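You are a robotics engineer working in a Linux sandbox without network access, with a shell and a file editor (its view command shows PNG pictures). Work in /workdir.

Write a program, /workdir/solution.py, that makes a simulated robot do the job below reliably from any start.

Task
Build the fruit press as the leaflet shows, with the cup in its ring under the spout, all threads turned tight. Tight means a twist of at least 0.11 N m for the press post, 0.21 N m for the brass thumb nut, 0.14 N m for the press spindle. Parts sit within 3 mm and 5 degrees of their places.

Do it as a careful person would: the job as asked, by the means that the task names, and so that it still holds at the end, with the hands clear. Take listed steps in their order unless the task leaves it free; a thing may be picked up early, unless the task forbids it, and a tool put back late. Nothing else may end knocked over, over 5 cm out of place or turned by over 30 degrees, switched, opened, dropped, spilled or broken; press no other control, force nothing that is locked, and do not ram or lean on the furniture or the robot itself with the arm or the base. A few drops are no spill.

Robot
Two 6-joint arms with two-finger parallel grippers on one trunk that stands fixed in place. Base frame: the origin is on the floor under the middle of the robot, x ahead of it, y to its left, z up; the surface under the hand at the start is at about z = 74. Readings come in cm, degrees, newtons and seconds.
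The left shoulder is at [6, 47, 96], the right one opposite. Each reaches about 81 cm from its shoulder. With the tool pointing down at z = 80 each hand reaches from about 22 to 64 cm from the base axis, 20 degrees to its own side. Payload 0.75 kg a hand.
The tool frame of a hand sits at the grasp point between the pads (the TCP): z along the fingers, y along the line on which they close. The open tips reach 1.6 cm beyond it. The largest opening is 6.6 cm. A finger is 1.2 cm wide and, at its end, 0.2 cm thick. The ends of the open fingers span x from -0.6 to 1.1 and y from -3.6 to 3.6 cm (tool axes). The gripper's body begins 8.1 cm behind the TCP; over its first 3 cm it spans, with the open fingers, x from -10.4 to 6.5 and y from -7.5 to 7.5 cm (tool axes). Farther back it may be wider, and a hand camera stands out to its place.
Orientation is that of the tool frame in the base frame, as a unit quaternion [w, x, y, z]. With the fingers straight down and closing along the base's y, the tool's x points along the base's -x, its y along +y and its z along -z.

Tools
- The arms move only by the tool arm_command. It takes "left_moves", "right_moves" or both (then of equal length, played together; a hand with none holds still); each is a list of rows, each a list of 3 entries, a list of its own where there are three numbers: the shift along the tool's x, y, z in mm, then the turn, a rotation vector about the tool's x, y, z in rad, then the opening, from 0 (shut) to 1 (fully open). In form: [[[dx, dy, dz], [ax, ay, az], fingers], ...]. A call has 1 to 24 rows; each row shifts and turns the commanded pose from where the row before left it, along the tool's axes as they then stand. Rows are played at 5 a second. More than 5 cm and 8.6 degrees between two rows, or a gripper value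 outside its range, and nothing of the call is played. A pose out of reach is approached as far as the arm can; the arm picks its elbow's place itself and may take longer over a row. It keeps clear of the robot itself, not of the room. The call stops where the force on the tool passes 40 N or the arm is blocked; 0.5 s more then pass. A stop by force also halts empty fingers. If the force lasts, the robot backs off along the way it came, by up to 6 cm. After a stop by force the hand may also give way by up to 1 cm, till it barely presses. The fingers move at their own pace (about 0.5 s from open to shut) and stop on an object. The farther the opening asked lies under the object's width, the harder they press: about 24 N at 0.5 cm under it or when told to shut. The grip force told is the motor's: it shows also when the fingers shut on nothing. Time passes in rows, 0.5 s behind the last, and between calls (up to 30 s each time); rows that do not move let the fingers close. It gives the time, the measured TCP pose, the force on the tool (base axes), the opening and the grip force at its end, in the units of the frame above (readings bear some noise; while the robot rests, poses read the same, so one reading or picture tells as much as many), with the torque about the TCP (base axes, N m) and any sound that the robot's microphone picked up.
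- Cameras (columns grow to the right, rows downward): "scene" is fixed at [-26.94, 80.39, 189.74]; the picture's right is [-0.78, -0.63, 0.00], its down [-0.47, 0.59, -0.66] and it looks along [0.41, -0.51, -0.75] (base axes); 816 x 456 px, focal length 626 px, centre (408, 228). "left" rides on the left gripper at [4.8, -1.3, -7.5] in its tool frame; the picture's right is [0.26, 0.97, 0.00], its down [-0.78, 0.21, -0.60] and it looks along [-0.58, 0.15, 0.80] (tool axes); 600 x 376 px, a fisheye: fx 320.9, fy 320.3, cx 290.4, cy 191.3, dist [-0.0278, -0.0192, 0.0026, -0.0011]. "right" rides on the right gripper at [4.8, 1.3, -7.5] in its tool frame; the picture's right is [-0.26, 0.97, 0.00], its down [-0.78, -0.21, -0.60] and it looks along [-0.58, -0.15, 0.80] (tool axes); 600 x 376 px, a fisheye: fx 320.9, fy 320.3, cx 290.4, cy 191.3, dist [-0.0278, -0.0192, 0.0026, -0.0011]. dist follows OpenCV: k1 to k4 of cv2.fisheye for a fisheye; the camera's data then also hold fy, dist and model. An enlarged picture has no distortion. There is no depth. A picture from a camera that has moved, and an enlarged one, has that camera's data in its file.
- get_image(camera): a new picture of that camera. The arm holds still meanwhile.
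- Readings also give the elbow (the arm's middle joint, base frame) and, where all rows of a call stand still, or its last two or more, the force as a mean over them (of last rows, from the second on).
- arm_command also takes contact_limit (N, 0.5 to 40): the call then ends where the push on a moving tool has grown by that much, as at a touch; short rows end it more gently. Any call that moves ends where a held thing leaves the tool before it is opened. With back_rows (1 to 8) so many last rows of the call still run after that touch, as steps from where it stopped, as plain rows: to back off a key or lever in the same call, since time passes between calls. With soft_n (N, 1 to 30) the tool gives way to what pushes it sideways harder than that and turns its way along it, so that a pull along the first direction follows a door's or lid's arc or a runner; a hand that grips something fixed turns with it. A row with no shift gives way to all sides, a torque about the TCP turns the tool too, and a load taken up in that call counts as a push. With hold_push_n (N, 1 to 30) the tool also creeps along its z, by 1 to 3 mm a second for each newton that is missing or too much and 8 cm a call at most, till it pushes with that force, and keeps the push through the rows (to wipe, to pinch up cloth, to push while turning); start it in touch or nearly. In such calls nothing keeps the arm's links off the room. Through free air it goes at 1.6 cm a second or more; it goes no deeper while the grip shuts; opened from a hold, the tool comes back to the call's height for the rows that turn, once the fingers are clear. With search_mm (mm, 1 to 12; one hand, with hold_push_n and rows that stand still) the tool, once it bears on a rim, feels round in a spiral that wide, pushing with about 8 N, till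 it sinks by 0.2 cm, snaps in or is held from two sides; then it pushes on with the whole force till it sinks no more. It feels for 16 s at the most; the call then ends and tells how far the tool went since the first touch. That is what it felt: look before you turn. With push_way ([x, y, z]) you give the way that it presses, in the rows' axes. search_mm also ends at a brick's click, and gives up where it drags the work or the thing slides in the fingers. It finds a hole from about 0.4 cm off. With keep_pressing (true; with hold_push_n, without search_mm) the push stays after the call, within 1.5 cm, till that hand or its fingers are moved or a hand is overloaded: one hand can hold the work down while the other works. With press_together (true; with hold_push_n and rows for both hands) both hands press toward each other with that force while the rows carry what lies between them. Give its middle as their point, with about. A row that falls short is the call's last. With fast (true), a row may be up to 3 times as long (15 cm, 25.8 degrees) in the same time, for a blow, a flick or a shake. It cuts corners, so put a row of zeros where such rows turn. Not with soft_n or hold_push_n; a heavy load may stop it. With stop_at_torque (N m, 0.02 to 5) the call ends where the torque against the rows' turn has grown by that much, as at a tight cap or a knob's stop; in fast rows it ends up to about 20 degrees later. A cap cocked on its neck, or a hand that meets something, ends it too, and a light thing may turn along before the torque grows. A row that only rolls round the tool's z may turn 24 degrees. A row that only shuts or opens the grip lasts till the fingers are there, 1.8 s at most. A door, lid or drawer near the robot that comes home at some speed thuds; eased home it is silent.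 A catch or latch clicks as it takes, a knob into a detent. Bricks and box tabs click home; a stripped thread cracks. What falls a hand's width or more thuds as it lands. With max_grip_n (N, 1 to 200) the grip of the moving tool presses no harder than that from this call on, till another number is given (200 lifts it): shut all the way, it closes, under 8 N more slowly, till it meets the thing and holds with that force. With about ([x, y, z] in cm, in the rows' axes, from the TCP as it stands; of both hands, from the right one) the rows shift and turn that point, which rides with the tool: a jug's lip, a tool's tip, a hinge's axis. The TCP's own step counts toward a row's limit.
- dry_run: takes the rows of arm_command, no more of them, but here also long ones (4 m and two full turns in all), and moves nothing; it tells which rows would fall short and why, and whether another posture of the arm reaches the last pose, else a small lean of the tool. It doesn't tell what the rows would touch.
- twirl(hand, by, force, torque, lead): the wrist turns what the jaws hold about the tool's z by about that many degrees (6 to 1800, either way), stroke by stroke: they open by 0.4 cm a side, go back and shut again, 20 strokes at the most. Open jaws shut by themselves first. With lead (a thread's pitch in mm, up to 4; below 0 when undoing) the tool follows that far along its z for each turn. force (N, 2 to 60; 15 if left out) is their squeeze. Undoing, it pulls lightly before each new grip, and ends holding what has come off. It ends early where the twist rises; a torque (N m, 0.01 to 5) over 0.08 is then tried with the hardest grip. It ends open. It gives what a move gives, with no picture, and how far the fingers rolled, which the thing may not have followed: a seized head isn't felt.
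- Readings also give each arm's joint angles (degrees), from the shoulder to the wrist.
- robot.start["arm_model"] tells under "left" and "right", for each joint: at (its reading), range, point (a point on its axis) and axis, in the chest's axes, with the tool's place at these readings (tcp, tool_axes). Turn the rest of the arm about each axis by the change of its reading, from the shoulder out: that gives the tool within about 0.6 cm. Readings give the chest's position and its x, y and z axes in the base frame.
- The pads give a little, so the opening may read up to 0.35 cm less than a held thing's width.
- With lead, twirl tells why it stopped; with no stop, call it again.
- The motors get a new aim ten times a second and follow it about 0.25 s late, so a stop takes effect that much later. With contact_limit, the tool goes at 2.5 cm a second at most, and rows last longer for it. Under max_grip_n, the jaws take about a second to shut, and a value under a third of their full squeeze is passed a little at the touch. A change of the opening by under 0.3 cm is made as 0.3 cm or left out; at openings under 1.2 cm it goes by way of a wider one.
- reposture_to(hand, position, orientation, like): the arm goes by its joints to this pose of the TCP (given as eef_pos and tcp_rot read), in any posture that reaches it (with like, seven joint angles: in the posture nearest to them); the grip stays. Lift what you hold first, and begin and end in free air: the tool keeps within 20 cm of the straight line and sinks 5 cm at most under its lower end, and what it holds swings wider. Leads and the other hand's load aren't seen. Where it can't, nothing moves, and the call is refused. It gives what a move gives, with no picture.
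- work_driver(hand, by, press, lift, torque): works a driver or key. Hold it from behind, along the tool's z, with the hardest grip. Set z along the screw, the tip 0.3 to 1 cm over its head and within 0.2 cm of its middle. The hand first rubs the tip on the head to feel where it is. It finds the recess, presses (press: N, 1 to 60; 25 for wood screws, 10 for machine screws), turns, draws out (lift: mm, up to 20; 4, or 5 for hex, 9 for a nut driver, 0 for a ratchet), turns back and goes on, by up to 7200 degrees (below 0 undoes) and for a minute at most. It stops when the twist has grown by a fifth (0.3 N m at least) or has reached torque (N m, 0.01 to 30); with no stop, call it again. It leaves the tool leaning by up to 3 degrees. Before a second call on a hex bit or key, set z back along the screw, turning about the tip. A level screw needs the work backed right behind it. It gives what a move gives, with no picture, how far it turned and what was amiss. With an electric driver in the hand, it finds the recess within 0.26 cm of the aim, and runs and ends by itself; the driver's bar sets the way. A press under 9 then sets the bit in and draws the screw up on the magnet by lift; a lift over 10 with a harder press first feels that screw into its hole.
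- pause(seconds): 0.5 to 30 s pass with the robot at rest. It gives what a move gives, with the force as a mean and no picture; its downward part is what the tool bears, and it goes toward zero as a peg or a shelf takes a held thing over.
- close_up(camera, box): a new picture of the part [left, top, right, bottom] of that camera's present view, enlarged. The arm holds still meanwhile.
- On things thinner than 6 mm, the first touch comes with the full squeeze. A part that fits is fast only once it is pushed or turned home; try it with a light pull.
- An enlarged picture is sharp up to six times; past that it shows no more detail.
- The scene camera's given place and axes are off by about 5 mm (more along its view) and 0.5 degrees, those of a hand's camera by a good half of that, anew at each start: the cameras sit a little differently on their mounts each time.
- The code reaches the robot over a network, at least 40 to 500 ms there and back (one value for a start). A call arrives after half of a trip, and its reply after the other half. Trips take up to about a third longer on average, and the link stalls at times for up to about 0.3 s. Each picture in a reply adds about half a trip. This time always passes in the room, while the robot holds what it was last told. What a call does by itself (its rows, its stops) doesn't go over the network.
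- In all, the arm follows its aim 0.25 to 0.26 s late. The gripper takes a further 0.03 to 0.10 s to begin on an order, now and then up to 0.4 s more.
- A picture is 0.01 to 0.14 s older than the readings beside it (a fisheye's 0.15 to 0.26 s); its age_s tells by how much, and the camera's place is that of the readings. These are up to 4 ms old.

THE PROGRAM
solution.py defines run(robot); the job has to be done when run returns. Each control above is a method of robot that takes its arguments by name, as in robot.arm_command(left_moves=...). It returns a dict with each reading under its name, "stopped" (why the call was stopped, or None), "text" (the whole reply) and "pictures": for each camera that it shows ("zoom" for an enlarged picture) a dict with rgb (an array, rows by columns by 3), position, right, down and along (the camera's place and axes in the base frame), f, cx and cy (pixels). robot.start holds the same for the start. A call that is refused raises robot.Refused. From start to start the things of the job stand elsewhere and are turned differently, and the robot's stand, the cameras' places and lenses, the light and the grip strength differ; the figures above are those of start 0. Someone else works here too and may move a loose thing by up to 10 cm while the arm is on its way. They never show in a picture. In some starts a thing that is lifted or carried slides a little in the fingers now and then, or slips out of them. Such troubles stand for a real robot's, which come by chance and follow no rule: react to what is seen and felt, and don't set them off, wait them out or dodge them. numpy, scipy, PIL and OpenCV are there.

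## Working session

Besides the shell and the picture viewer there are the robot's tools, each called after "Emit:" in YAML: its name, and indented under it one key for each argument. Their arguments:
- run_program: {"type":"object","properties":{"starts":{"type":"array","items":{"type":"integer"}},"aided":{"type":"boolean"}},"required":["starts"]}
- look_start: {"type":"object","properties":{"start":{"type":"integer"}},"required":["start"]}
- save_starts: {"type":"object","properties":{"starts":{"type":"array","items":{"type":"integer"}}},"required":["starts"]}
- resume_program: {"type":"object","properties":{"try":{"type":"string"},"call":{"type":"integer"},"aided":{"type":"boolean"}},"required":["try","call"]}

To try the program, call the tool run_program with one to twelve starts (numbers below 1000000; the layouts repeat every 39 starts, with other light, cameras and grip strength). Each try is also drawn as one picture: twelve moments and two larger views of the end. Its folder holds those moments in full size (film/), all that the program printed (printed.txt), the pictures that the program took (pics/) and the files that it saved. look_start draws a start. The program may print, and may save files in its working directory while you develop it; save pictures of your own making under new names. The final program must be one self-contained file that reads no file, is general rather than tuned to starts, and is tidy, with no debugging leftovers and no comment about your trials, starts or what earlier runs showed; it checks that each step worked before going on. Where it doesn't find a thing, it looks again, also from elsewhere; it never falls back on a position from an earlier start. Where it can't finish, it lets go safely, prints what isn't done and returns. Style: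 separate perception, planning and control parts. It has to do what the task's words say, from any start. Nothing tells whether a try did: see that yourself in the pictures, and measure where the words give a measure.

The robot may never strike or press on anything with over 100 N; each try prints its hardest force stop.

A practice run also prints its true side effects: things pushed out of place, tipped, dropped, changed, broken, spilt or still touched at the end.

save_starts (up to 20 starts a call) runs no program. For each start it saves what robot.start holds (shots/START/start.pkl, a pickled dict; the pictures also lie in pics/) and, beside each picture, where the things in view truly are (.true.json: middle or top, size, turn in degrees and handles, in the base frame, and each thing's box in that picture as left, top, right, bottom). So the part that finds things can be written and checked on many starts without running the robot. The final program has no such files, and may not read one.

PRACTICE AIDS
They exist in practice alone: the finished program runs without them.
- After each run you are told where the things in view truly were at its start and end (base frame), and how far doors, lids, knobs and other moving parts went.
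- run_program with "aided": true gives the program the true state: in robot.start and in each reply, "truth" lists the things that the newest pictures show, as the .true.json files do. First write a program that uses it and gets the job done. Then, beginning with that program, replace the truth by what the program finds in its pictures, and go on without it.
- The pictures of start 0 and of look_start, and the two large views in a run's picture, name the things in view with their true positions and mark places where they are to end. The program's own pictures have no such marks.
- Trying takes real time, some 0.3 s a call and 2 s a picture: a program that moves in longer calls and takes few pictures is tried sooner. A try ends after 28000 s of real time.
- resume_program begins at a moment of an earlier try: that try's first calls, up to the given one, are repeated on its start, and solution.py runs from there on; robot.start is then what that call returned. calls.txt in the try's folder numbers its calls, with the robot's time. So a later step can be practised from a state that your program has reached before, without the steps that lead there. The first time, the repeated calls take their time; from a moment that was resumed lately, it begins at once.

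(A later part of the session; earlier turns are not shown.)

```bash
cd /workdir; sed -n 280,326p src/h_job.py; cat src/e_scene.py
```

```text
    def attend(self, arm, joints, frame, shape, avoid=()):
        """Before a hand goes to a posture, brings the other one's camera to watch a part that will then have a pose."""
        other, world = self.other(arm), self.world
        coming = arm.chain.solids(joints, arm.width)
        points = moved(frame, shape.corners + (shape.middle - shape.corners) * [0, 0, 0.1])
        points = np.vstack([points, *[points[points[:, 2] < points[:, 2].mean()]] * 2])
        space = Space(other.chain, world.obstacles() + arm.solids + arm.load_solids + coming + placed(frame, shape.solids))
        posture = side_view(space, other.joints, points, world.part_solids() + coming, arm.chain.camera(joints)[:3, 3],
                            arm.chain.tool(joints)[:3, 1], avoid)
        if posture is not None:
            self.go(other, posture)

    def look_at_seat(self, shape, *frames):
        points = np.vstack([moved(frame, shape.corners) for frame in frames])
        return [self.eyes.at_press(hand, points) for hand in SIDES]

    def aim(self, arm, target, seat, avoid):
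        """Brings a load to hover by its seat and measures it from two sides. Tells whether it hangs about as thought."""
        shape, press, thought = arm.load.shape, self.world.press, arm.in_tool
        hover = press @ pose(target.way_out(seat)) @ seat
        posture = arm.chain.joints_for(hover @ inv(thought))
        self.attend(arm, posture, hover, shape, avoid)
        self.go(arm, posture)
        seen = self.eyes.measure_load(arm, self.look_at_seat(shape, arm.load_pose, press @ seat))
        return seen and gap_between(thought, arm.in_tool)[1] < 7

    def put_in(self, arm, target, seat):
        """Feeds a load into its seat. Tells whether it went in; if not, it is drawn out again."""
        press, corners, floor = self.world.press, arm.load.shape.corners, seat[2, 3]

        def tool_at(height):
            return press @ shift(z=height - floor) @ seat @ inv(arm.in_tool)

        def height():
            return (inv(press) @ arm.load_pose)[2, 3]

        lead = seat @ standing(0, 0, -0.3, -np.linspace(0, target.lead_in, 10)[1:])
        if target.lead_in:
            self.make_room(arm, arm.chain.joints_for(press @ lead @ inv(arm.in_tool)))
        if height() > target.mouth + 2:
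            arm.line(tool_at(target.mouth + 1.1), 0.3)
        above = 0.3 if target.thread else 0.05
        foot = moved(arm.in_tool, corners[corners[:, 2] < 0.5])
        arm.approach(tool_at(target.mouth + above), 0.8 * UP, foot, target.play, loose=UP, sunk=above + 0.35)
        lag, entered = np.clip(height() - target.mouth - above, 0, 0.8), max(target.mouth - 0.3, (target.mouth + floor) / 2)
        for goal in (target.mouth - 0.75, floor - 0.25, floor - 0.7):
            if goal < target.mouth - 0.7:
# ======================================================================================================================
# Perception: what is where
# ======================================================================================================================

class Part:
    """A thing of the job. It stands free at a pose, or has a seat in a rack or the press, or is held in a hand.

    If it is missing, it has only the pose at which it was last seen."""

    def __init__(self, name, shape):
        self.name, self.shape = name, shape
        self.pose = self.rack = self.seat = self.target = self.taken_at = self.last_seen = None

    @property
    def solids(self):
        return [] if self.pose is None else placed(self.pose, self.shape.solids)


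class Top(namedtuple("Top", "level low high")):
    """A level area, between its lowest and highest corner."""

    def has(self, place):
        return (self.low < place[:2]).all() and (place[:2] < self.high).all()

    def around(self, place, within):
        return self._replace(low=np.maximum(self.low, place[:2] - within), high=np.minimum(self.high, place[:2] + within))


class World:
    """All that is known about the bench."""

    def __init__(self, calibration):
        self.calibration = calibration
        self.base = Part("base", BASE)
        self.stave_rack, self.post_rack = Part("stave rack", STAVE_RACK), Part("post rack", POST_RACK)
        self.staves = self._racked("stave", STAVE, self.stave_rack, STAVE_SEATS)
        self.posts = self._racked("post", POST, self.post_rack, POST_SEATS)
        self.nuts = self._racked("nut", NUT, self.post_rack, NUT_SEATS)
        self.hoop, self.ram, self.yoke = Part("hoop", HOOP), Part("ram", RAM), Part("yoke", YOKE)
        self.spindle, self.cup, self.leaflet = Part("spindle", SPINDLE), Part("cup", CUP), Part("leaflet", LEAFLET)
        self.loose = [self.stave_rack, self.post_rack, self.hoop, self.ram, self.yoke, self.cup, self.leaflet, self.spindle]
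        self.parts = [self.base, *self.loose, *self.staves, *self.posts, *self.nuts]
        self.surveyed = False

    @staticmethod
    def _racked(name, shape, rack, seats):
        parts = [Part(f"{name} {k + 1}", shape) for k in range(len(seats))]
        for part, seat in zip(parts, seats):
            part.rack, part.seat = rack, seat
        return parts

    @property
    def press(self):
        return self.calibration.press

    def contents(self, rack):
        return [part for part in self.parts if part.rack is rack]

    def shape_of(self, part):
        """A part's shape with whatever stands in it."""
        return part.shape.joined([(inner.shape, inner.seat) for inner in self.contents(part)])

    def put(self, part, frame):
        part.pose = frame
        for inner in self.contents(part):
            inner.pose = None if frame is None else frame @ inner.seat

    def build_in(self, part, seat, target):
        part.rack, part.seat, part.pose, part.target = self.base, seat, self.press @ seat, target

    def take_out(self, part, frame):
        """Takes note that a part is in no seat, but has this pose."""
        part.rack = part.seat = part.target = None
        self.put(part, frame)

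    def settle(self, part, frame, target):
        """Takes note of where a part is seen, in its place or not."""
        self.take_out(part, frame)
        if target.holds(part.shape, inv(self.press) @ frame):
            self.build_in(part, inv(self.press) @ frame, target)

    def lose(self, part, frame):
        part.last_seen = frame
        self.take_out(part, None)

    @property
    def missing(self):
        return [part for part in self.parts if part.last_seen is not None]

    def seated(self, target):
        return next((part for part in self.parts if part.target is target), None)

    def supply(self, shape):
        """The parts of a shape that are still to be built in; one that has come out of its rack goes first."""
        parts = [part for part in self.parts if part.shape is shape and not part.target]
        return [part for part in parts if not part.rack][:1] or parts

    def has_twin(self, part, frame):
        """Whether another part of the same shape already fills much of the room that a part would take at a pose."""
        twins = Solids([solid for other in self.parts if other.shape is part.shape and other is not part for solid in other.solids])
        return np.mean(twins.clearance(moved(frame, balls_in(part.shape.solids)[:, :3])[:, None], 0, 1) < 0.3) > 0.3

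    def part_solids(self, without=()):
        self.put(self.base, self.press)
        return [solid for part in self.parts if part not in without for solid in part.solids]

    def tops(self):
        """The level tops on which loose parts may rest, the bench first."""
        middle = self.press[:2, 3]
        tops = [Top(TABLE, middle - [25, 63], middle + [40, 63]), Top(TABLE + BOARD_TOP, middle - [19, 17], middle + [13, 17])]
        if self.surveyed:
            racks = [corners_of(rack.solids[0]) for rack in (self.stave_rack, self.post_rack)]
            tops += [Top(rack[:, 2].max(), rack[:, :2].min(0) - 2, rack[:, :2].max(0) + 2) for rack in racks]
            tops.append(Top(TABLE + SLOT_TOP, middle - 10, middle + 10))
        return tops

    def obstacles(self, without=()):
        """Everything that an arm has to keep off, with all the room that parts not yet found might fill."""
        x, y = self.press[:2, 3]
        solids = room_solids(self.press) + self.part_solids(without)
        solids += [tube(17, (0, 14), frame=standing(*part.last_seen[:2, 3], TABLE)) for part in self.missing]
        if not self.surveyed:
            solids.append(block((0, 200), both(200), (0, TABLE + 17)))
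        if self.leaflet.pose is None:
            solids.append(block((x + 17, 200), (y - 60, y + 5), (0, TABLE + 27)))
        return solids


Finding = namedtuple("Finding", "pose support share")
NOTHING = Finding(np.eye(4), 0.0, 0.0)
UPRIGHT, LYING, FOUND = spread([0.6, 0.6, 0.12], [0.3, 0.3, 3]), spread([0.6, 0.6, 0.5], [10, 6, 4]), 0.42

# How far a load may be from where the fingers took it, ever wider: its slide, its lean toward a pad and its swing.
LOAD_DOUBTS = (0.25, 1.2, 3), (0.3, 1.2, 7), (0.6, 3, 14), (0.8, 5, 25)


def footprint(picture, top):
    """The middle and half sizes of the piece of a top that a picture shows, or None."""
    cells = np.stack(grid(*(np.arange(top.low[i], top.high[i] + 1, 2.0) for i in (0, 1)), top.level + 2), 1)
    cells = cells[picture.shows(np.eye(4), cells), :2]
    return ((cells.min(0) + cells.max(0)) / 2, np.ptp(cells, axis=0) / 2 + 3) if len(cells) > 12 else None


def finding_in(picture, shape, guess, doubt):
    """How well a shape, fitted near a guess, agrees with the edges and colours of one picture."""
    fit = fit_shape([picture], shape, guess, doubt)
    share = fit.seen / len(shape.edges)
    return Finding(fit.pose, fit.support * min(1, 0.2 + colour_support(picture, shape, fit.pose)), share * (fit.seen >= 20))


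def confirmed(pictures, shape, guess, doubt):
    """Fits a shape in each picture by itself, as the cameras' poses disagree a little, and blends what they find."""
    findings = [finding_in(picture, shape, guess, doubt) for picture in pictures]
    supports, shares = np.array([finding[1:] for finding in findings]).T
    weights = shares * supports ** 4 + 1e-9
    twist = weights @ to_twist(inv(guess) @ np.array([finding.pose for finding in findings])) / weights.sum()
    return Finding(guess @ from_twist(twist), shares ** 2 @ supports / ((shares ** 2).sum() + 0.02), shares.sum())


def find_shape(pictures, shape, tops, taken=(), doubt=UPRIGHT, yaws=None):
    """The pose on one of some tops, clear of some solids, at which a shape agrees best with some pictures."""
    leads, taken, balls = [], Solids(taken), balls_in(shape.solids)
    for picture, top in itertools.product(pictures, tops):
        area = footprint(picture, top)
        leads += [(score, frame, picture) for score, frame in (likely_places(picture, shape, area, yaws, top.level, count=3) if area else ())
                  if top.has(frame[:3, 3]) and taken.clearance(moved(frame, balls[:, :3])[None], balls[:, 3], 1) > -1.3]
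    findings = [finding_in(picture, shape, guess, doubt) for _, guess, picture in sorted(leads, key=lambda lead: -lead[0])[:10]]
    distinct = []
    for finding in sorted(findings, key=lambda finding: -finding.support * finding.share / (finding.share + 0.1)):
        if len(distinct) < 3 and all(norm(finding.pose[:3, 3] - other[:3, 3]) > 1.5 for other in distinct):
            distinct.append(finding.pose)
    return max((confirmed(pictures, shape, guess, doubt) for guess in distinct), key=lambda found: found.support, default=NOTHING)


class Eyes:
    """Takes pictures with the hands' cameras and keeps the calibration and the world up to date with them."""

    def __init__(self, robot, world, arms):
        self.robot, self.world, self.arms, self.calibration = robot, world, arms, world.calibration
        self.zoom = Zoom(robot.start["pictures"]["left"])
        self.scene = self.press_in_scene = None

    def _aim(self, picture, without=()):
        """Gives a picture its camera's true pose and all that may hide something from it, but for some parts."""
        without = [inner for part in without for inner in (part, *self.world.contents(part))]
        if picture.anchored is None:
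            picture.camera = self.arms[picture.hand].chain.camera(picture.joints)
        else:
            picture.camera = self.world.press @ picture.anchored
        picture.hiders = picture.robot_solids + room_solids(self.world.press)[1:2] + self.world.part_solids(without)
        picture.hiders += [solid for part, solids in picture.loads if part not in without for solid in solids]
        return picture

    def photograph(self, hand, points, margin=0.04, without=()):
        """An enlarged picture that holds some points."""
        arm, mount = self.arms[hand], self.arms[hand].chain.mount
        box = self.zoom.box_for(moved(inv(arm.tool @ mount), points), margin)
        picture = Picture(self.robot.close_up(camera=hand, box=box)["pictures"]["zoom"])
        picture.hand, picture.joints, picture.anchored = hand, arm.joints, None
        for sign in (1, -1):
            picture.cover(moved(inv(mount), finger_corners(arm.width, sign, (1.7, -4.4, -5.6))), 0.012 * picture.focal)
        picture.robot_solids = [solid for other in self.arms.values() if other is not arm
                                for solid in other.solids]
        picture.loads = [(other.load, other.load_solids) for other in self.arms.values() if other.load]
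        return self._aim(picture, without)

    def _from_scene(self, data):
        """A picture of the scene camera, with the arms covered up."""
        picture = Picture(data)
        for solid in (solid for arm in self.arms.values() for solid in arm.solids):
            picture.cover(moved(inv(picture.camera), corners_of(solid)), 1)
        picture.hand, picture.robot_solids, picture.loads = "scene", [], []
        return picture

    def overview(self, reply):
        """Finds the press roughly in the picture of the scene camera. Tells whether that worked."""
        self.scene = self._from_scene(reply["pictures"]["scene"])
        found = find_shape([self.scene], BASE, [Top(TABLE, (25, -25), (72, 35))], doubt=spread([1, 1, 0.3], [0.4, 0.4, 3]),
                           yaws=np.arange(-20, 21, 4.0))
        if found.support > 0.25:
            self.calibration.expect(found.pose[:2, 3], 2.0 if found.support > 0.55 else 4.0)
        return found.support > 0.55

    def align_scene(self):
        """Measures where the scene camera takes the press to be, once the press's true place is known."""
        self.press_in_scene = press = self.world.press
        fit = fit_shape([self.overlook(press[:3, 3], 18)], BASE, press, spread([1.5, 1.5, 0.7], [0.4, 0.4, 1]))
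        note("scene", support=fit.support, err=to_twist(inv(press) @ fit.pose))
        if fit.support > 0.5:
            self.press_in_scene = fit.pose

    def overlook(self, place, within):
        """An enlarged piece of the scene camera's view that shows the bench round a place."""
        points = corners_of(block(both(within), both(within), (0, within), standing(*place[:2], TABLE)))
        pixels = self.scene.pixels(moved(inv(self.scene.stated), points)).clip(0, self.scene.size).astype(int)
        box = [*pixels.min(0).tolist(), *pixels.max(0).tolist()]
        picture = self._from_scene(self.robot.close_up(camera="scene", box=box)["pictures"]["zoom"])
        picture.anchored = inv(self.press_in_scene) @ picture.stated
        return picture

    def sight_press(self, hand):
        """Looks at the press and calibrates with it. Tells whether it was seen."""
        calibration, arm = self.calibration, self.arms[hand]
        doubt = calibration.doubt(hand, arm.joints)
        off = math.sqrt(np.trace(doubt[:3, :3])) + 10 * math.sqrt(np.trace(doubt[3:, 3:]))
        corners = [corners_of(solid) for solid in BASE.solids if off > 0.3 or solid[0][2, 3] > 2]
        picture = self.photograph(hand, moved(calibration.press, np.vstack(corners)), 0.02 + min(0.3, off / 50), [self.world.base])
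        fit = fit_shape([picture], BASE, calibration.press, 2 * doubt)
        if fit.support < 0.7 and off > 0.25:
            area, yaws = (calibration.press[:3, 3], min(30, 3 + 2 * off)), yaw_of(calibration.press) + np.arange(-9, 10, 3.0)
            leads = [lead for lift in (-3, -1.5, 0, 1.5, 3) for lead in likely_places(picture, BASE, area, yaws, TABLE + lift, 0.4, 2)]
            fits = [fit_shape([picture], BASE, guess, spread(1, 3)) for _, guess in sorted(leads, key=lambda lead: -lead[0])[:3]]
            fit = max([fit, *fits], key=lambda fit: fit.support * (fit.seen >= 60))
        note("press", hand, off=off, support=fit.support, seen=fit.seen, err=to_twist(inv(calibration.press) @ fit.pose) * [1, 1, 1, 57, 57, 57], show=(picture, BASE, fit.pose), quiet=off < 0.3 and fit.support > 0.7)
        if fit.seen < 60 or fit.support < (0.7 if off > 0.25 else 0.55):
            return False
        calibration.add(hand, arm.joints, inv(picture.camera) @ fit.pose, fit.information)
        return True

    def at_press(self, hand, points):
        """A close picture of some points by the press, its camera anchored to the press as it shows there."""
        world, picture = self.world, self.photograph(hand, points, 0.15, [self.world.base])
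        shape, doubt = world.shape_of(world.base), self.calibration.doubt(hand, picture.joints)
        fit = fit_shape([picture], shape, world.press, 3 * doubt)
        note("anchor", hand, support=fit.support, seen=fit.seen, err=to_twist(inv(world.press) @ fit.pose) * [1, 1, 1, 57, 57, 57], show=(picture, shape, fit.pose))
        if fit.seen >= 40 and fit.support > 0.45:
            seen = inv(picture.camera) @ fit.pose
            if fit.support > 0.6:
                self.calibration.add(hand, picture.joints, seen, fit.information)
            picture.anchored = inv(seen)
        return picture

    def measure(self, part, pictures, guess, doubts):
        """The pose of a part that is about where it is guessed to be, or None. A wider doubt has to pay off."""
        pictures, fit = [self._aim(picture, [part]) for picture in pictures], None
        for doubt in doubts:
            if fit is None or fit.support < 0.75:
                wider = fit_shape(pictures, part.shape, guess, doubt)
                fit = wider if fit is None or (wider.support > fit.support + 0.05 and wider.seen > 0.7 * fit.seen) else fit
        for picture in pictures:
            note("measure", part.name, picture.hand, support=fit.support, seen=fit.seen, err=to_twist(inv(guess) @ fit.pose) * [1, 1, 1, 57, 57, 57], show=(picture, part.shape, fit.pose))
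        return fit.pose if fit.seen >= 12 and fit.support > part.shape.least_support else None

    def measure_load(self, arm, pictures):
        """Measures how a hand holds its load. Tells whether the load was seen."""
        guess, pads = arm.load_pose, arm.tool @ shift(PAD_MIDDLE, 0, 1.0)
        seen = self.measure(arm.load, pictures, guess, [spread_about(guess, pads, [slide, 0.1, slide], [lean, swing, 1.2])
                                                        for slide, lean, swing in LOAD_DOUBTS])
        if seen is not None:
            arm.in_tool = inv(arm.tool) @ seen
        return seen is not None

    def locate(self, hand, part):
        """Looks closely at a part, and at the rack that it stands in. Tells whether it is still about there."""
        world = self.world
        picture = self.photograph(hand, moved(part.pose, part.shape.corners), 0.25 if part.rack else 0.1)
        if part.rack:
            stages = [(part.rack, world.shape_of(part.rack), [0.6, 0.6, 0.12], [0.3, 0.3, 3]),
                      (part, part.shape, [0.1, 0.1, 0.05], [1.5, 1.5, 2])]
        elif lean_of(part.pose) < 20:
            stages = [(part, part.shape, [0.6, 0.6, 0.12], [1, 1, 3])]
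        else:
            stages = [(part, part.shape, [0.4, 0.4, 0.08], [1, 1, 3])]
        for seen, shape, shifts, degrees in stages:
            doubt = spread_about(seen.pose, pose(moved(seen.pose, seen.shape.middle)), shifts, degrees)
            fit = fit_shape([self._aim(picture, [seen])], shape, seen.pose, doubt)
            note("locate", seen.name, support=fit.support, colour=colour_support(picture, seen.shape, fit.pose), seen=fit.seen, err=to_twist(inv(seen.pose) @ fit.pose) * [1, 1, 1, 57, 57, 57], show=(picture, shape, fit.pose))
            if (fit.seen < 12 or fit.support < seen.shape.least_support - 0.05
                    or colour_support(picture, seen.shape, fit.pose, unseen=1.0) < seen.shape.least_colour):
                return False
            world.put(seen, fit.pose)
        return True

    def locate_load(self, arm, holder):
        """The pose at which one hand's camera sees the other hand's load, or None."""
        guess, part = holder.load_pose, holder.load
        picture = self.photograph(arm.hand, moved(guess, part.shape.corners), 0.1)
        return self.measure(part, [picture], guess, [spread_about(guess, holder.tool, shifts, degrees)
                                                     for shifts, degrees in ((0.3, 2), (0.5, 5))])

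    def scan(self, hand):
        """A wide picture of what lies beyond the fingers."""
        return self.photograph(hand, moved(self.arms[hand].chain.camera(self.arms[hand].joints), [(-0.65, -1.1, 1), (0.65, 0.2, 1)]), 0)

    def search(self, part, pictures, near=None, guesses=()):
        """The pose at which some pictures show a loose part: at a guessed one, near a place or anywhere; or None."""
        world = self.world
        tops = [top if near is None else top.around(near, 16) for top in world.tops()]
        pictures, taken = [self._aim(picture, [part]) for picture in pictures], world.part_solids([part, *world.contents(part)])
        findings = [confirmed(pictures, part.shape, guess, spread([0.4, 0.4, 0.4], [2, 2, 3])) for guess in guesses]
        if part is world.spindle:
            findings.append(self._racked_spindle(pictures))
        else:
            yaws = np.arange(-40, 41, 2.0) if part is world.leaflet else None
            findings.append(find_shape(pictures, world.shape_of(part), tops if world.surveyed else tops[:1], taken, yaws=yaws))
        for rest in part.shape.rests if world.surveyed or part is world.spindle else ():
            found = find_shape(pictures, part.shape.laid(rest), tops, taken, LYING)
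            findings.append(found._replace(pose=found.pose @ rest))
        found = max(findings, key=lambda found: found.support * (not world.has_twin(part, found.pose)))
        note("search", part.name, supports=np.array([f.support for f in findings]), at=found.pose[:3, 3], yaw=yaw_of(found.pose), lean=lean_of(found.pose), show=(pictures[-1], part.shape, found.pose) if world.surveyed else None)
        return found.pose if found.support > FOUND and not world.has_twin(part, found.pose) else None

    def _racked_spindle(self, pictures):
        if self.world.post_rack.pose is None:
            return NOTHING
        upright, doubt = self.world.post_rack.pose @ SPINDLE_SEAT, spread([0.4, 0.4, 0.15], [1, 1, 10])
        picture = max(pictures, key=lambda picture: picture.shows(upright, SPINDLE.edges[:, :3]).sum())
        turned = [finding_in(picture, SPINDLE, upright @ turn("z", yaw), doubt) for yaw in range(0, 180, 20)]
        return confirmed(pictures, SPINDLE, max(turned, key=lambda found: found.support).pose, doubt)
```

```bash
cd /workdir; cat src/c_parts.py
```

```text
# ======================================================================================================================
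# The parts, each in a frame at the middle of its underside
# ======================================================================================================================

TABLE, WALL_TOP = 74.0, 115.5
PLATFORM = block((-30, 17.4), (-63, 63), (0, 83.6))


def rectangle(x, y):
    return np.array([(x[0], y[0]), (x[1], y[0]), (x[1], y[1]), (x[0], y[1])], float)


def polygon(apothem, count):
    angles = np.arange(count) * 2 * np.pi / count
    return np.c_[np.cos(angles), np.sin(angles)] * apothem / np.cos(np.pi / count)


def both(half):
    return -half, half


def balls_in(solids):
    """Balls that roughly fill some solids."""
    balls = []
    for middle, half, bore in solids:
        if bore > 0 or (bore == 0 and half[0] > 1.5 * half[2]):
            radius = max(0.45, min(half[2], (half[0] - bore) / 2))
            rim = half[0] - min(radius, (half[0] - bore) / 2)
            spots = [(*at, z) for at in polygon(rim, 14) * np.cos(np.pi / 14) for z in {*both(max(0, half[2] - radius))}]
        else:
            radius = half.min()
            spots = itertools.product(*(np.linspace(*both(h - radius), math.ceil(min(12, h / radius - 0.1))) for h in half))
        balls += [(*moved(middle, spot), radius) for spot in spots]
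    return np.array(balls).reshape(-1, 4)


def leaning(height, raised):
    """The ways in which fingers that come a little from one side tip a part as they shut on it at some height."""
    return [shift(z=raised) @ turn("x", lean) @ shift(z=-height) for lean in (*both(7), *both(11))]


Grip = namedtuple("Grip", "tool width cost")
ALL_TILTS, TOP_TILTS = np.arange(-130, 131, 10), np.r_[-60:0:10, 0:66:5]


class Shape:
    """What a part is like: points on its edges, round sides, spots of colour, the solids that fill it and its grips.

    An edge's sign tells that it is brighter on its left (1) or right (-1); a key edge is level and easy to see."""

    def __init__(self, spacing, period=360, weight=0.0, least_support=0.45, least_colour=0.0):
        self.spacing, self.period, self.weight = spacing, period, weight
        self.least_support, self.least_colour = least_support, least_colour
        self.edges, self.rounds, self.spots, self.solids, self.grips = np.zeros((0, 8)), [], [], [], []
        self.symmetries, self.leans = turn("z", np.arange(0, 360, period or 10)), []
        self.lying, self.rests, self.stance = self, [], np.eye(4)

    def _add(self, points, ways, sign, key, frame):
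        rows = np.c_[moved(frame, points), ways @ frame[:3, :3].T, np.tile([sign, key], (len(points), 1))]
        self.edges = np.vstack([self.edges, rows])

    def line(self, start, end, sign=0, key=False, frame=np.eye(4)):
        way = np.subtract(end, start)
        count = max(3, round(norm(way) / self.spacing))
        shares = (np.arange(count)[:, None] + 1) / (count + 1)
        self._add(start + way * shares, np.tile(way / norm(way), (count, 1)), sign, key, frame)

    def loop(self, corners, z, sign=0, key=False, frame=np.eye(4)):
        for start, end in zip(corners, np.roll(corners, -1, 0)):
            self.line((*start, z), (*end, z), sign, key, frame)

    def circle(self, radius, z, sign=0, key=False, frame=np.eye(4), span=180):
        count = max(10, round(radius * np.radians(2 * span) / self.spacing))
        angles = np.radians(span) * ((2 * np.arange(count) + 1) / count - 1)
        cos, sin = np.cos(angles), np.sin(angles)
        self._add(np.c_[radius * cos, radius * sin, 0 * cos + z], np.c_[-sin, cos, 0 * cos], sign, key, frame)

    def box(self, x, y, z, key=False, frame=np.eye(4)):
        self.solids.append(block(x, y, z, frame))
        self.loop(rectangle(x, y), z[0], frame=frame)
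        self.loop(rectangle(x, y), z[1], key=key, frame=frame)
        for corner in rectangle(x, y):
            self.line((*corner, z[0]), (*corner, z[1]), frame=frame)

    def side(self, radius, z, bore=0.0, frame=np.eye(4), sign=0):
        self.solids.append(tube(radius, z, bore, frame))
        self.rounds.append((frame, radius, np.linspace(*z, max(2, round(np.ptp(z) / self.spacing)) + 2)[1:-1], sign))

    def rod(self, radius, z, bore=0.0, key=False, frame=np.eye(4)):
        self.side(radius, z, bore, frame)
        self.circle(radius, z[0], frame=frame)
        self.circle(radius, z[1], key=key, frame=frame)
        if bore:
            self.circle(bore, z[1], key=key, frame=frame)

    def paint(self, colour, corners, z):
        self.spots += [(colour, np.array([*corner, z])) for corner in corners]

    def grip(self, width, place, bearings, tilts, depth, cost=0.0, frame=np.eye(4)):
        """Grips across a width at a place, as far as the hand keeps clear of the rest of the part."""
        tools = frame @ pinching(place, *grid(bearings, tilts), depth)
        balls = np.vstack([finger_balls(width + 0.6), body_balls("left"), body_balls("right")])
        rooms = [Solids(self.solids).clearance(moved(tools @ shift(z=-back), balls[:, :3]), balls[:, 3], 1) for back in (0, 1, 3)]
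        self.grips += [Grip(tool, width, cost) for tool in tools[np.min(rooms, 0) > 0.18]]

    def joined(self, others):
        """This shape together with others, each given with its pose."""
        whole = Shape(self.spacing, self.period)
        for shape, frame in [(self, np.eye(4)), *others]:
            rows = np.c_[moved(frame, shape.edges[:, :3]), shape.edges[:, 3:6] @ frame[:3, :3].T, shape.edges[:, 6:]]
            whole.edges = np.vstack([whole.edges, rows])
            whole.rounds += [(frame @ inner, *rest) for inner, *rest in shape.rounds]
            whole.spots += [(colour, moved(frame, point)) for colour, point in shape.spots]
            whole.solids += placed(frame, shape.solids)
        return whole

    def laid(self, rest):
        """How this shape looks when it lies in one of its rests."""
        shape = Shape(self.spacing).joined([(self.lying, rest)])
        shape.edges[:, 7] = 0
        return shape

    def corners(self):
        return np.vstack([corners_of(solid) for solid in self.solids])

    def keys(self):
        """Points and directions of the key edges; where none are named, of the level ones that show from above."""
        if self.edges[:, 7].any():
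            return self.edges[self.edges[:, 7] > 0]
        points, ways, _ = self.outline(300 * UP)
        return np.c_[points, ways][(np.abs(ways[:, 2]) < 0.4) & ~Solids(self.solids).hide(300 * UP, points)]

    @property
    def middle(self):
        return (self.corners.min(0) + self.corners.max(0)) / 2

    def outline(self, eye):
        """Points, directions and signs of all edges, with those that the round sides show to this eye."""
        rows = [self.edges[:, :7]]
        for frame, radius, heights, sign in self.rounds:
            x, y, _ = moved(inv(frame), eye)
            for side in (1, -1) if math.hypot(x, y) > radius else ():
                angle = math.atan2(y, x) + side * math.acos(radius / math.hypot(x, y))
                points = np.c_[np.tile([radius * math.cos(angle), radius * math.sin(angle)], (len(heights), 1)), heights]
                rows.append(np.c_[moved(frame, points), np.tile([*(side * frame[:3, 2]), sign], (len(heights), 1))])
        rows = np.vstack(rows)
        return rows[:, :3], rows[:, 3:6], rows[:, 6]


BOARD_TOP, TRAY_FLOOR, LUG_TOP, SLOT_TOP, STUD_TOP = 1.2, 5.68, 6.98, 7.49, 8.1
SLOT_RADIUS, STUD_SPAN, RING_PLACE = 5.9, 10.8, -12.2
SLOT_BEARINGS = (54, 18, -18, -54, -90), (-126, -162, 162, 126, 90)
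STAVE_HALF, STAVE_LENGTH = (0.5, 1.45), 9.8
POST_SHOULDER, POST_LENGTH, YOKE_HEIGHT, BUSH_TOP, BAR_HEIGHT = 11.2, 13.8, 1.55, 2.0, 8.07


def base_shape():
    shape = Shape(0.7)
    shape.circle(8.79, 6.99, key=True, span=165)
    shape.circle(8.38, 6.99, -1, span=165)
    shape.circle(8.78, 4.98, span=165)
    shape.loop(polygon(6.84, 10), SLOT_TOP, 1, key=True)
    shape.loop(polygon(5.05, 10), SLOT_TOP, -1, key=True)
    shape.loop(polygon(5.05, 10), TRAY_FLOOR, 1)
    for bearing in sum(SLOT_BEARINGS, ()):
        shape.loop(rectangle((5.364, 6.433), both(1.495)), SLOT_TOP, -1, frame=turn("z", bearing))
        shape.solids.append(block((5.05, 6.84), both(1.9), (TRAY_FLOOR, SLOT_TOP), turn("z", bearing)))
    shape.loop(rectangle((-15.87, 9.89), both(13.4)), BOARD_TOP - 0.03, key=True)
    shape.circle(2.99, BOARD_TOP, -1, key=True, frame=shift(RING_PLACE))
    shape.circle(3.3, BOARD_TOP, 1, frame=shift(RING_PLACE))
    for side in (1, -1):
        for x in both(1.43):
            shape.line((x, side * 8.8, 6.85), (x, side * 12.32, 6.85), key=True)
            shape.line((x, side * 8.8, 5.17), (x, side * 12.32, 5.17))
        shape.line((-1.43, side * 12.32, 6.85), (1.43, side * 12.32, 6.85), key=True)
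        shape.solids.append(block(both(1.43), (side * 8.4, side * 12.32), (5.17, 6.85)))
        shape.side(0.36, (LUG_TOP, STUD_TOP), frame=shift(y=side * STUD_SPAN))
        shape.circle(0.3, STUD_TOP, frame=shift(y=side * STUD_SPAN))
        for y in (1.33, 0.97):
            shape.line((-8.8, side * y, 6.65), (-11.2, side * y, 6.65))
        for x in (-14.45, 8.46):
            shape.circle(0.41, BOARD_TOP + 0.1, frame=shift(x, side * 11.97))
        shape.paint("red", [(0, side * 9.5), (-10, side * 0.6)], LUG_TOP)
        shape.paint("wood", [(-14, side * 9), (-9, side * 11), (-14, side * 5), (7, side * 11)], BOARD_TOP)
    shape.solids += [tube(8.79, (5.0, 6.99), 8.38), tube(8.79, (5.0, TRAY_FLOOR)), tube(6.5, (BOARD_TOP, 5.0)),
                     block((-11.2, -8.6), both(1.33), (5.0, 6.65)), block((-15.87, 9.89), both(13.4), (0, BOARD_TOP - 0.03))]
    shape.paint("red", [*polygon(3, 8), *polygon(1.2, 4)], TRAY_FLOOR + 0.8)
    return shape


def stave_shape():
    shape, (x, y) = Shape(0.6, 180, weight=0.25), STAVE_HALF
    shape.solids.append(block(both(x), both(y), (0.1, STAVE_LENGTH - 0.1)))
    for z in (0.15, STAVE_LENGTH - 0.15):
        shape.loop(rectangle(both(x), both(y)), z)
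    shape.loop(rectangle(both(x - 0.15), both(y - 0.15)), STAVE_LENGTH, key=True)
    for corner in rectangle(both(x), both(y)):
        shape.line((*corner, 0.15), (*corner, STAVE_LENGTH - 0.15))
    shape.lying = shape.joined([])
    shape.rests = [shift(-4.9, 0, half) @ turn("y", 90) @ turn("z", roll) for half, roll in ((x, 0), (y, 90))]
    shape.lying.spots += [("wood", np.array([0, aside, z])) for aside in both(0.6) for z in (1, 4.9, 8.8)]
    shape.paint("wood", [(0, 0)], STAVE_LENGTH)
    for aside in (-0.5, 0, 0.5):
        shape.grip(2 * x, (0, aside, STAVE_LENGTH - 1.1), [90], TOP_TILTS, 0.8, abs(aside) / 2)
    shape.grip(2 * y, (0, 0, STAVE_LENGTH - 1.0), [0], TOP_TILTS, 0.7, 0.5)
    shape.grip(2 * y, (0, 0, STAVE_LENGTH - 0.45), [0], TOP_TILTS, 0.3, 1.0)
    shape.grip(2 * y, (0, 0, STAVE_LENGTH - 3.0), [0], ALL_TILTS, 0.3, 1.5)
    shape.grip(2 * x, (0, 0, STAVE_LENGTH - 3.0), [90], ALL_TILTS, 0.8, 1.0)
    upside_down = shift(z=STAVE_LENGTH) @ turn("x", 180)
    shape.symmetries = np.concatenate([shape.symmetries, upside_down @ shape.symmetries])
    return shape


def stave_rack_shape():
    shape = Shape(0.7, 180)
    shape.box(both(10.76), both(5.3), (0, 2.58), key=True)
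    shape.paint("wood", [(x, y) for x in (-10, -6.3, -2.1, 2.1, 6.3, 10) for y in (-4.5, 0, 4.5)], 2.58)
    return shape


def ram_shape():
    shape = Shape(0.5, 0, weight=0.6)
    shape.rod(4.88, (0, 1.3), key=True)
    shape.side(1.39, (1.3, 10.6))
    shape.circle(1.39, 1.3)
    shape.side(1.5, (10.6, 11.2))
    shape.circle(1.5, 10.6)
    shape.circle(1.42, 11.2, key=True)
    shape.lying, shape.rests = shape.joined([]), [shift(-4, 0, 5.04) @ turn("y", 108.85)]
    shape.lying.spots += [("wood", z * UP) for z in (1, 3, 5, 7, 9)]
    shape.paint("wood", polygon(3.6, 8), 1.3)
    shape.paint("plain", polygon(0.4, 3), 11.2)
    shape.grip(2.9, (0, 0, 10.3), [0], TOP_TILTS, 0.8)
    shape.grip(2.8, (0, 0, 6.5), [0], ALL_TILTS, 0.7, 0.5)
    return shape


def cup_shape():
    shape = Shape(0.4, 0, weight=0.4)
    shape.side(2.68, (0, 3.1), 2.5)
    shape.circle(2.68, 0.05)
    shape.rod(2.78, (3.11, 3.4), 2.5, key=True)
    shape.solids.append(tube(2.68, (0, 0.2)))
    shape.paint("plain", polygon(1.5, 6), 3.4)
    shape.grip(5.45, (0, 0, 2.5), [0], TOP_TILTS, 0.6)
    shape.grip(5.45, (0, 0, 2.75), [0], np.arange(40, 61, 3), 0.45, 0.7)
    shape.leans = leaning(2.6, 2.6)
    return shape


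def hoop_shape():
    shape = Shape(0.6, 180, weight=0.6)
    shape.side(7.09, (0, 1.6), 6.75)
    shape.solids.append(tube(7.09, (1.3, 1.6), 5.56))
    shape.circle(7.09, 0)
    shape.circle(7.09, 1.6, key=True)
    shape.circle(5.56, 1.6, key=True)
    for side in (1, -1):
        shape.box(both(1.15), sorted((side * 7.0, side * 8.8)), (0.35, 1.55), key=True)
        shape.paint("dark", [(x, side * y) for x in both(0.5) for y in (7.6, 8.3)], 1.6)
    shape.paint("dark", polygon(6.1, 12), 1.6)
    shape.paint("light", [*polygon(3, 4), *polygon(9, 6)], 1.6)
    for bearing in range(-72, 73, 36):
        shape.grip(1.53, moved(turn("z", bearing), (6.32, 0, 1.4)), [bearing + 90], TOP_TILTS, 0.45)
    shape.grip(2.3, (0, 8.1, 1.0), [90], TOP_TILTS, 0.5, 3.5)
    return shape


def yoke_shape():
    """Its edges fit as well when it has slid along them, so its brass bush has to show too."""
    shape = Shape(0.6, 180, weight=1.2, least_colour=0.5)
    shape.box(both(12.4), both(1.5), (0, YOKE_HEIGHT), key=True)
    shape.rod(1.4, (YOKE_HEIGHT, BUSH_TOP), 0.75, key=True)
    for side in (1, -1):
        shape.circle(0.44, YOKE_HEIGHT, -1, frame=shift(side * STUD_SPAN))
        shape.paint("red", [(side * x, y) for x in (3, 6, 9, 11.8) for y in both(0.8)], YOKE_HEIGHT)
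    shape.paint("wood", polygon(1.0, 8), BUSH_TOP)
    for x in (-4.5, -2.5, 0, 2.5, 4.5):
        shape.grip(3.0, (x, 0, 0.9), [0], TOP_TILTS, 0.5, abs(x) / 2.5)
    shape.leans = leaning(0.9, 1.05)
    return shape


def post_rack_shape():
    shape = Shape(0.6, 180)
    shape.box(both(12.9), both(2.8), (0, 2.8), key=True)
    shape.paint("wood", [(x, y) for x in (-12.1, -8.3, -2.5, 2.5, 8.3, 12.1) for y in both(1.9)], 2.8)
    return shape


def post_shape():
    shape = Shape(0.5, 0, weight=0.9)
    shape.rod(0.9, (0, POST_SHOULDER))
    shape.side(0.38, (POST_SHOULDER, POST_LENGTH - 0.1))
    shape.circle(0.3, POST_LENGTH)
    shape.lying, shape.rests = shape.joined([]), [shift(-6.5, 0, 0.9) @ turn("y", 90)]
    shape.lying.spots += [("metal", z * UP) for z in (1, 4, 7, 10)]
    shape.paint("plain", polygon(0.5, 3), POST_SHOULDER)
    shape.grip(1.8, (0, 0, 10.3), [0], ALL_TILTS, 0.6)
    shape.grip(1.8, (0, 0, 6.0), [0], ALL_TILTS, 0.6, 0.3)
    return shape


def nut_shape():
    shape = Shape(0.35, 0, weight=0.3)
    shape.rod(0.92, (0, 0.4))
    shape.side(1.5, (0.45, 1.45), 0.44)
    shape.circle(1.41, 1.5, key=True)
    shape.circle(0.44, 1.5, key=True)
    shape.paint("wood", polygon(0.8, 3), 1.5)
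    shape.grip(3.0, (0, 0, 1.05), [0], TOP_TILTS, 0.5)
    return shape


def spindle_shape(shine=0):
    """With shine, the metal is taken to be brighter than the shade that surrounds it on the bench."""
    shape = Shape(0.4, 180, weight=0.8, least_support=0.37)
    shape.side(0.68, (0.15, 6.9), sign=shine)
    shape.circle(0.48, 0)
    shape.side(1.29, (6.95, 9.05), sign=-shine)
    for z in (6.9, 9.1):
        shape.circle(1.17, z)
    for side in (1, -1):
        shape.side(0.49, (1.3, 4.13), frame=shift(z=BAR_HEIGHT) @ turn("y", side * 90), sign=shine)
        shape.circle(0.42, 4.17, frame=shift(z=BAR_HEIGHT) @ turn("y", side * 90))
    for z in (7.5, 8.5):
        shape.paint("dark", [(x, 0) for x in both(0.6)], z)
    if shine:
        shape.paint("metal", [(x, 0) for x in (*both(2.4), *both(3.4))], BAR_HEIGHT)
        shape.spots += [("metal", z * UP) for z in (1, 2.5, 4, 5.5)]
        return shape
    shape.grip(2.6, (0, 0, BAR_HEIGHT + 0.15), np.arange(-30, 31, 15), TOP_TILTS, 1.1)
    for z, cost in ((5.4, 0.7), (4.0, 1.2), (2.6, 2.5)):
        shape.grip(1.4, (0, 0, z), np.arange(0, 180, 15), ALL_TILTS, 0.45, cost)
    shape.grip(1.0, (0, 0, 3.0), np.arange(0, 180, 15), ALL_TILTS, 0.4, 3.0, shift(z=BAR_HEIGHT) @ turn("y", 90))
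    shape.lying, shape.rests = spindle_shape(shine=1), [shift(-5, 0, 0.65) @ turn("y", 85) @ turn("z", 90)]
    shape.stance = shape.rests[0]
    return shape


def leaflet_shape():
    shape, lean = Shape(1.5), turn("y", 30)
    shape.solids += [block((0, 0.3), both(21), (0, 29.7), lean), block((6, 17), both(21), (0, 10))]
    for z in (0, 29.7):
        shape.line((0, -21, z), (0, 21, z), key=True, frame=lean)
    for y in both(21):
        shape.line((0, y, 0), (0, y, 29.7), frame=lean)
    for z in (0.8, 28.9):
        shape.spots += [("paper", moved(lean, (0, y, z))) for y in (-20.3, -15, -10, -5, 0, 20.3)]
    shape.spots += [("paper", moved(lean, (0, y, 15))) for y in both(20.4)]
    return shape


def room_solids(press):
    """The bench, the robot's own platform and the low walls that stand to the left of the press and behind it."""
    x, y = press[:2, 3]
    return [block((x - 21.6, 200), both(200), (0, TABLE - 0.15)), PLATFORM,
            block((-100, 200), (y + 65.5, y + 78), (0, WALL_TOP)), block((x + 53, x + 66), both(200), (0, WALL_TOP))]


BASE, STAVE, STAVE_RACK, RAM, CUP = base_shape(), stave_shape(), stave_rack_shape(), ram_shape(), cup_shape()
HOOP, YOKE, POST_RACK, POST, NUT = hoop_shape(), yoke_shape(), post_rack_shape(), post_shape(), nut_shape()
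SPINDLE, LEAFLET = spindle_shape(), leaflet_shape()
SPINDLE_SEAT = shift(z=0.5)
STAVE_SEATS = [shift(4.2 * i, 2.8 * j, 0.8) for j in (1, -1) for i in range(-2, 3)]
POST_SEATS = [shift(10.5 * side, 0, 2.8) for side in (1, -1)]
NUT_SEATS = [shift(5.6 * side, 0, 2.8) for side in (1, -1)]

# How a round part is held for turning, and a thread: turns from its first to its end, cm a turn, N m when tight.
Hold = namedtuple("Hold", "width height depth")
Thread = namedtuple("Thread", "hold turns pitch twist")
POST_THREAD, NUT_THREAD = Thread(Hold(1.8, 10.3, 0.8), 4, 0.125, 0.11), Thread(Hold(3.0, 1.05, 0.5), 6.5, 0.125, 0.21)
SPINDLE_THREAD = Thread(None, 4, 0.6, 0.14)
STAVE_TOP, YOKE_LEVEL = TRAY_FLOOR + STAVE_LENGTH, LUG_TOP + POST_SHOULDER
POST_TOP = LUG_TOP + POST_LENGTH


class Target(namedtuple("Target", "name seats costs mouth hover play thread lead_in", defaults=[UP, 0.1, None, 0])):
    """Where a part is to go in the press: the poses at which it may be let go and their costs, the height at which it
    first meets the press, the shift from there to where it hovers, by how much it may miss the mouth, its thread and
    how far that has to be turned before the part stays on it."""

    @property
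    def home(self):
        return self.seats[0] @ shift(z=-self.thread.turns * self.thread.pitch if self.thread else 0)

    def way_out(self, frame):
        """The shift that takes a part from a pose by its seat to where it hovers."""
        return self.hover + UP * max(0, self.mouth - frame[2, 3])

    def within(self, press):
        return self._replace(seats=[press @ seat for seat in self.seats], mouth=self.mouth + press[2, 3])

    def holds(self, shape, frame):
        """Whether a part with this pose sits in its place, or on the thread that leads there."""
        offs = inv(self.seats[0]) @ frame @ shape.symmetries
        off = offs[gap_between(np.eye(4), offs)[1].argmin()]
        askew = gap_between(np.eye(4), off)[1] if shape.period and not self.thread else lean_of(off)
        return norm(off[:2, 3]) < 0.3 and askew < 5 and (self.home - self.seats[0])[2, 3] - 0.3 < off[2, 3] < 0.25


def stave_target(bearing):
    seat = turn("z", bearing) @ shift(SLOT_RADIUS, 0, TRAY_FLOOR)
    return Target(f"stave at {bearing} degrees", [seat, shift(z=1.15) @ seat], [0, 0.5], SLOT_TOP, play=0.12)


def post_target(hand):
    return Target(f"{hand} post", [shift(0, SIDES[hand] * STUD_SPAN, LUG_TOP + 0.5)], [0], STUD_TOP, thread=POST_THREAD)


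def nut_target(hand):
    seat = shift(0, SIDES[hand] * STUD_SPAN, YOKE_LEVEL + YOKE_HEIGHT + 0.8)
    return Target(f"{hand} nut", [seat], [0], POST_TOP, thread=NUT_THREAD)


HOOP_TARGET = Target("hoop", shift(z=STAVE_TOP - np.array([1.35, 0.4])), [0, 0], STAVE_TOP, play=0.15)
RAM_TARGET = Target("ram", [shift(z=TRAY_FLOOR)], [0], SLOT_TOP, 9.8 * UP, 0.13)
YOKE_TARGET = Target("yoke", [standing(0, 0, YOKE_LEVEL, 90)], [0], POST_TOP)
SPINDLE_TARGET = Target("spindle", standing(0, 0, YOKE_LEVEL + 1.08, np.arange(0, 180, 15)), [0] * 12,
                        YOKE_LEVEL + BUSH_TOP, play=0.13, thread=SPINDLE_THREAD, lead_in=45)
CUP_TARGET = Target("cup", [shift(RING_PLACE, 0, BOARD_TOP)], [0], BOARD_TOP, np.array([-3.0, 0, 1.0]), 0.13)

# The leaflet's steps, in its order.
STEPS = [*((STAVE, stave_target(bearing)) for bearing in sum(SLOT_BEARINGS, ())), (HOOP, HOOP_TARGET), (RAM, RAM_TARGET),
         *((POST, post_target(hand)) for hand in SIDES), (YOKE, YOKE_TARGET), *((NUT, nut_target(hand)) for hand in SIDES),
         (SPINDLE, SPINDLE_TARGET), (CUP, CUP_TARGET)]
```

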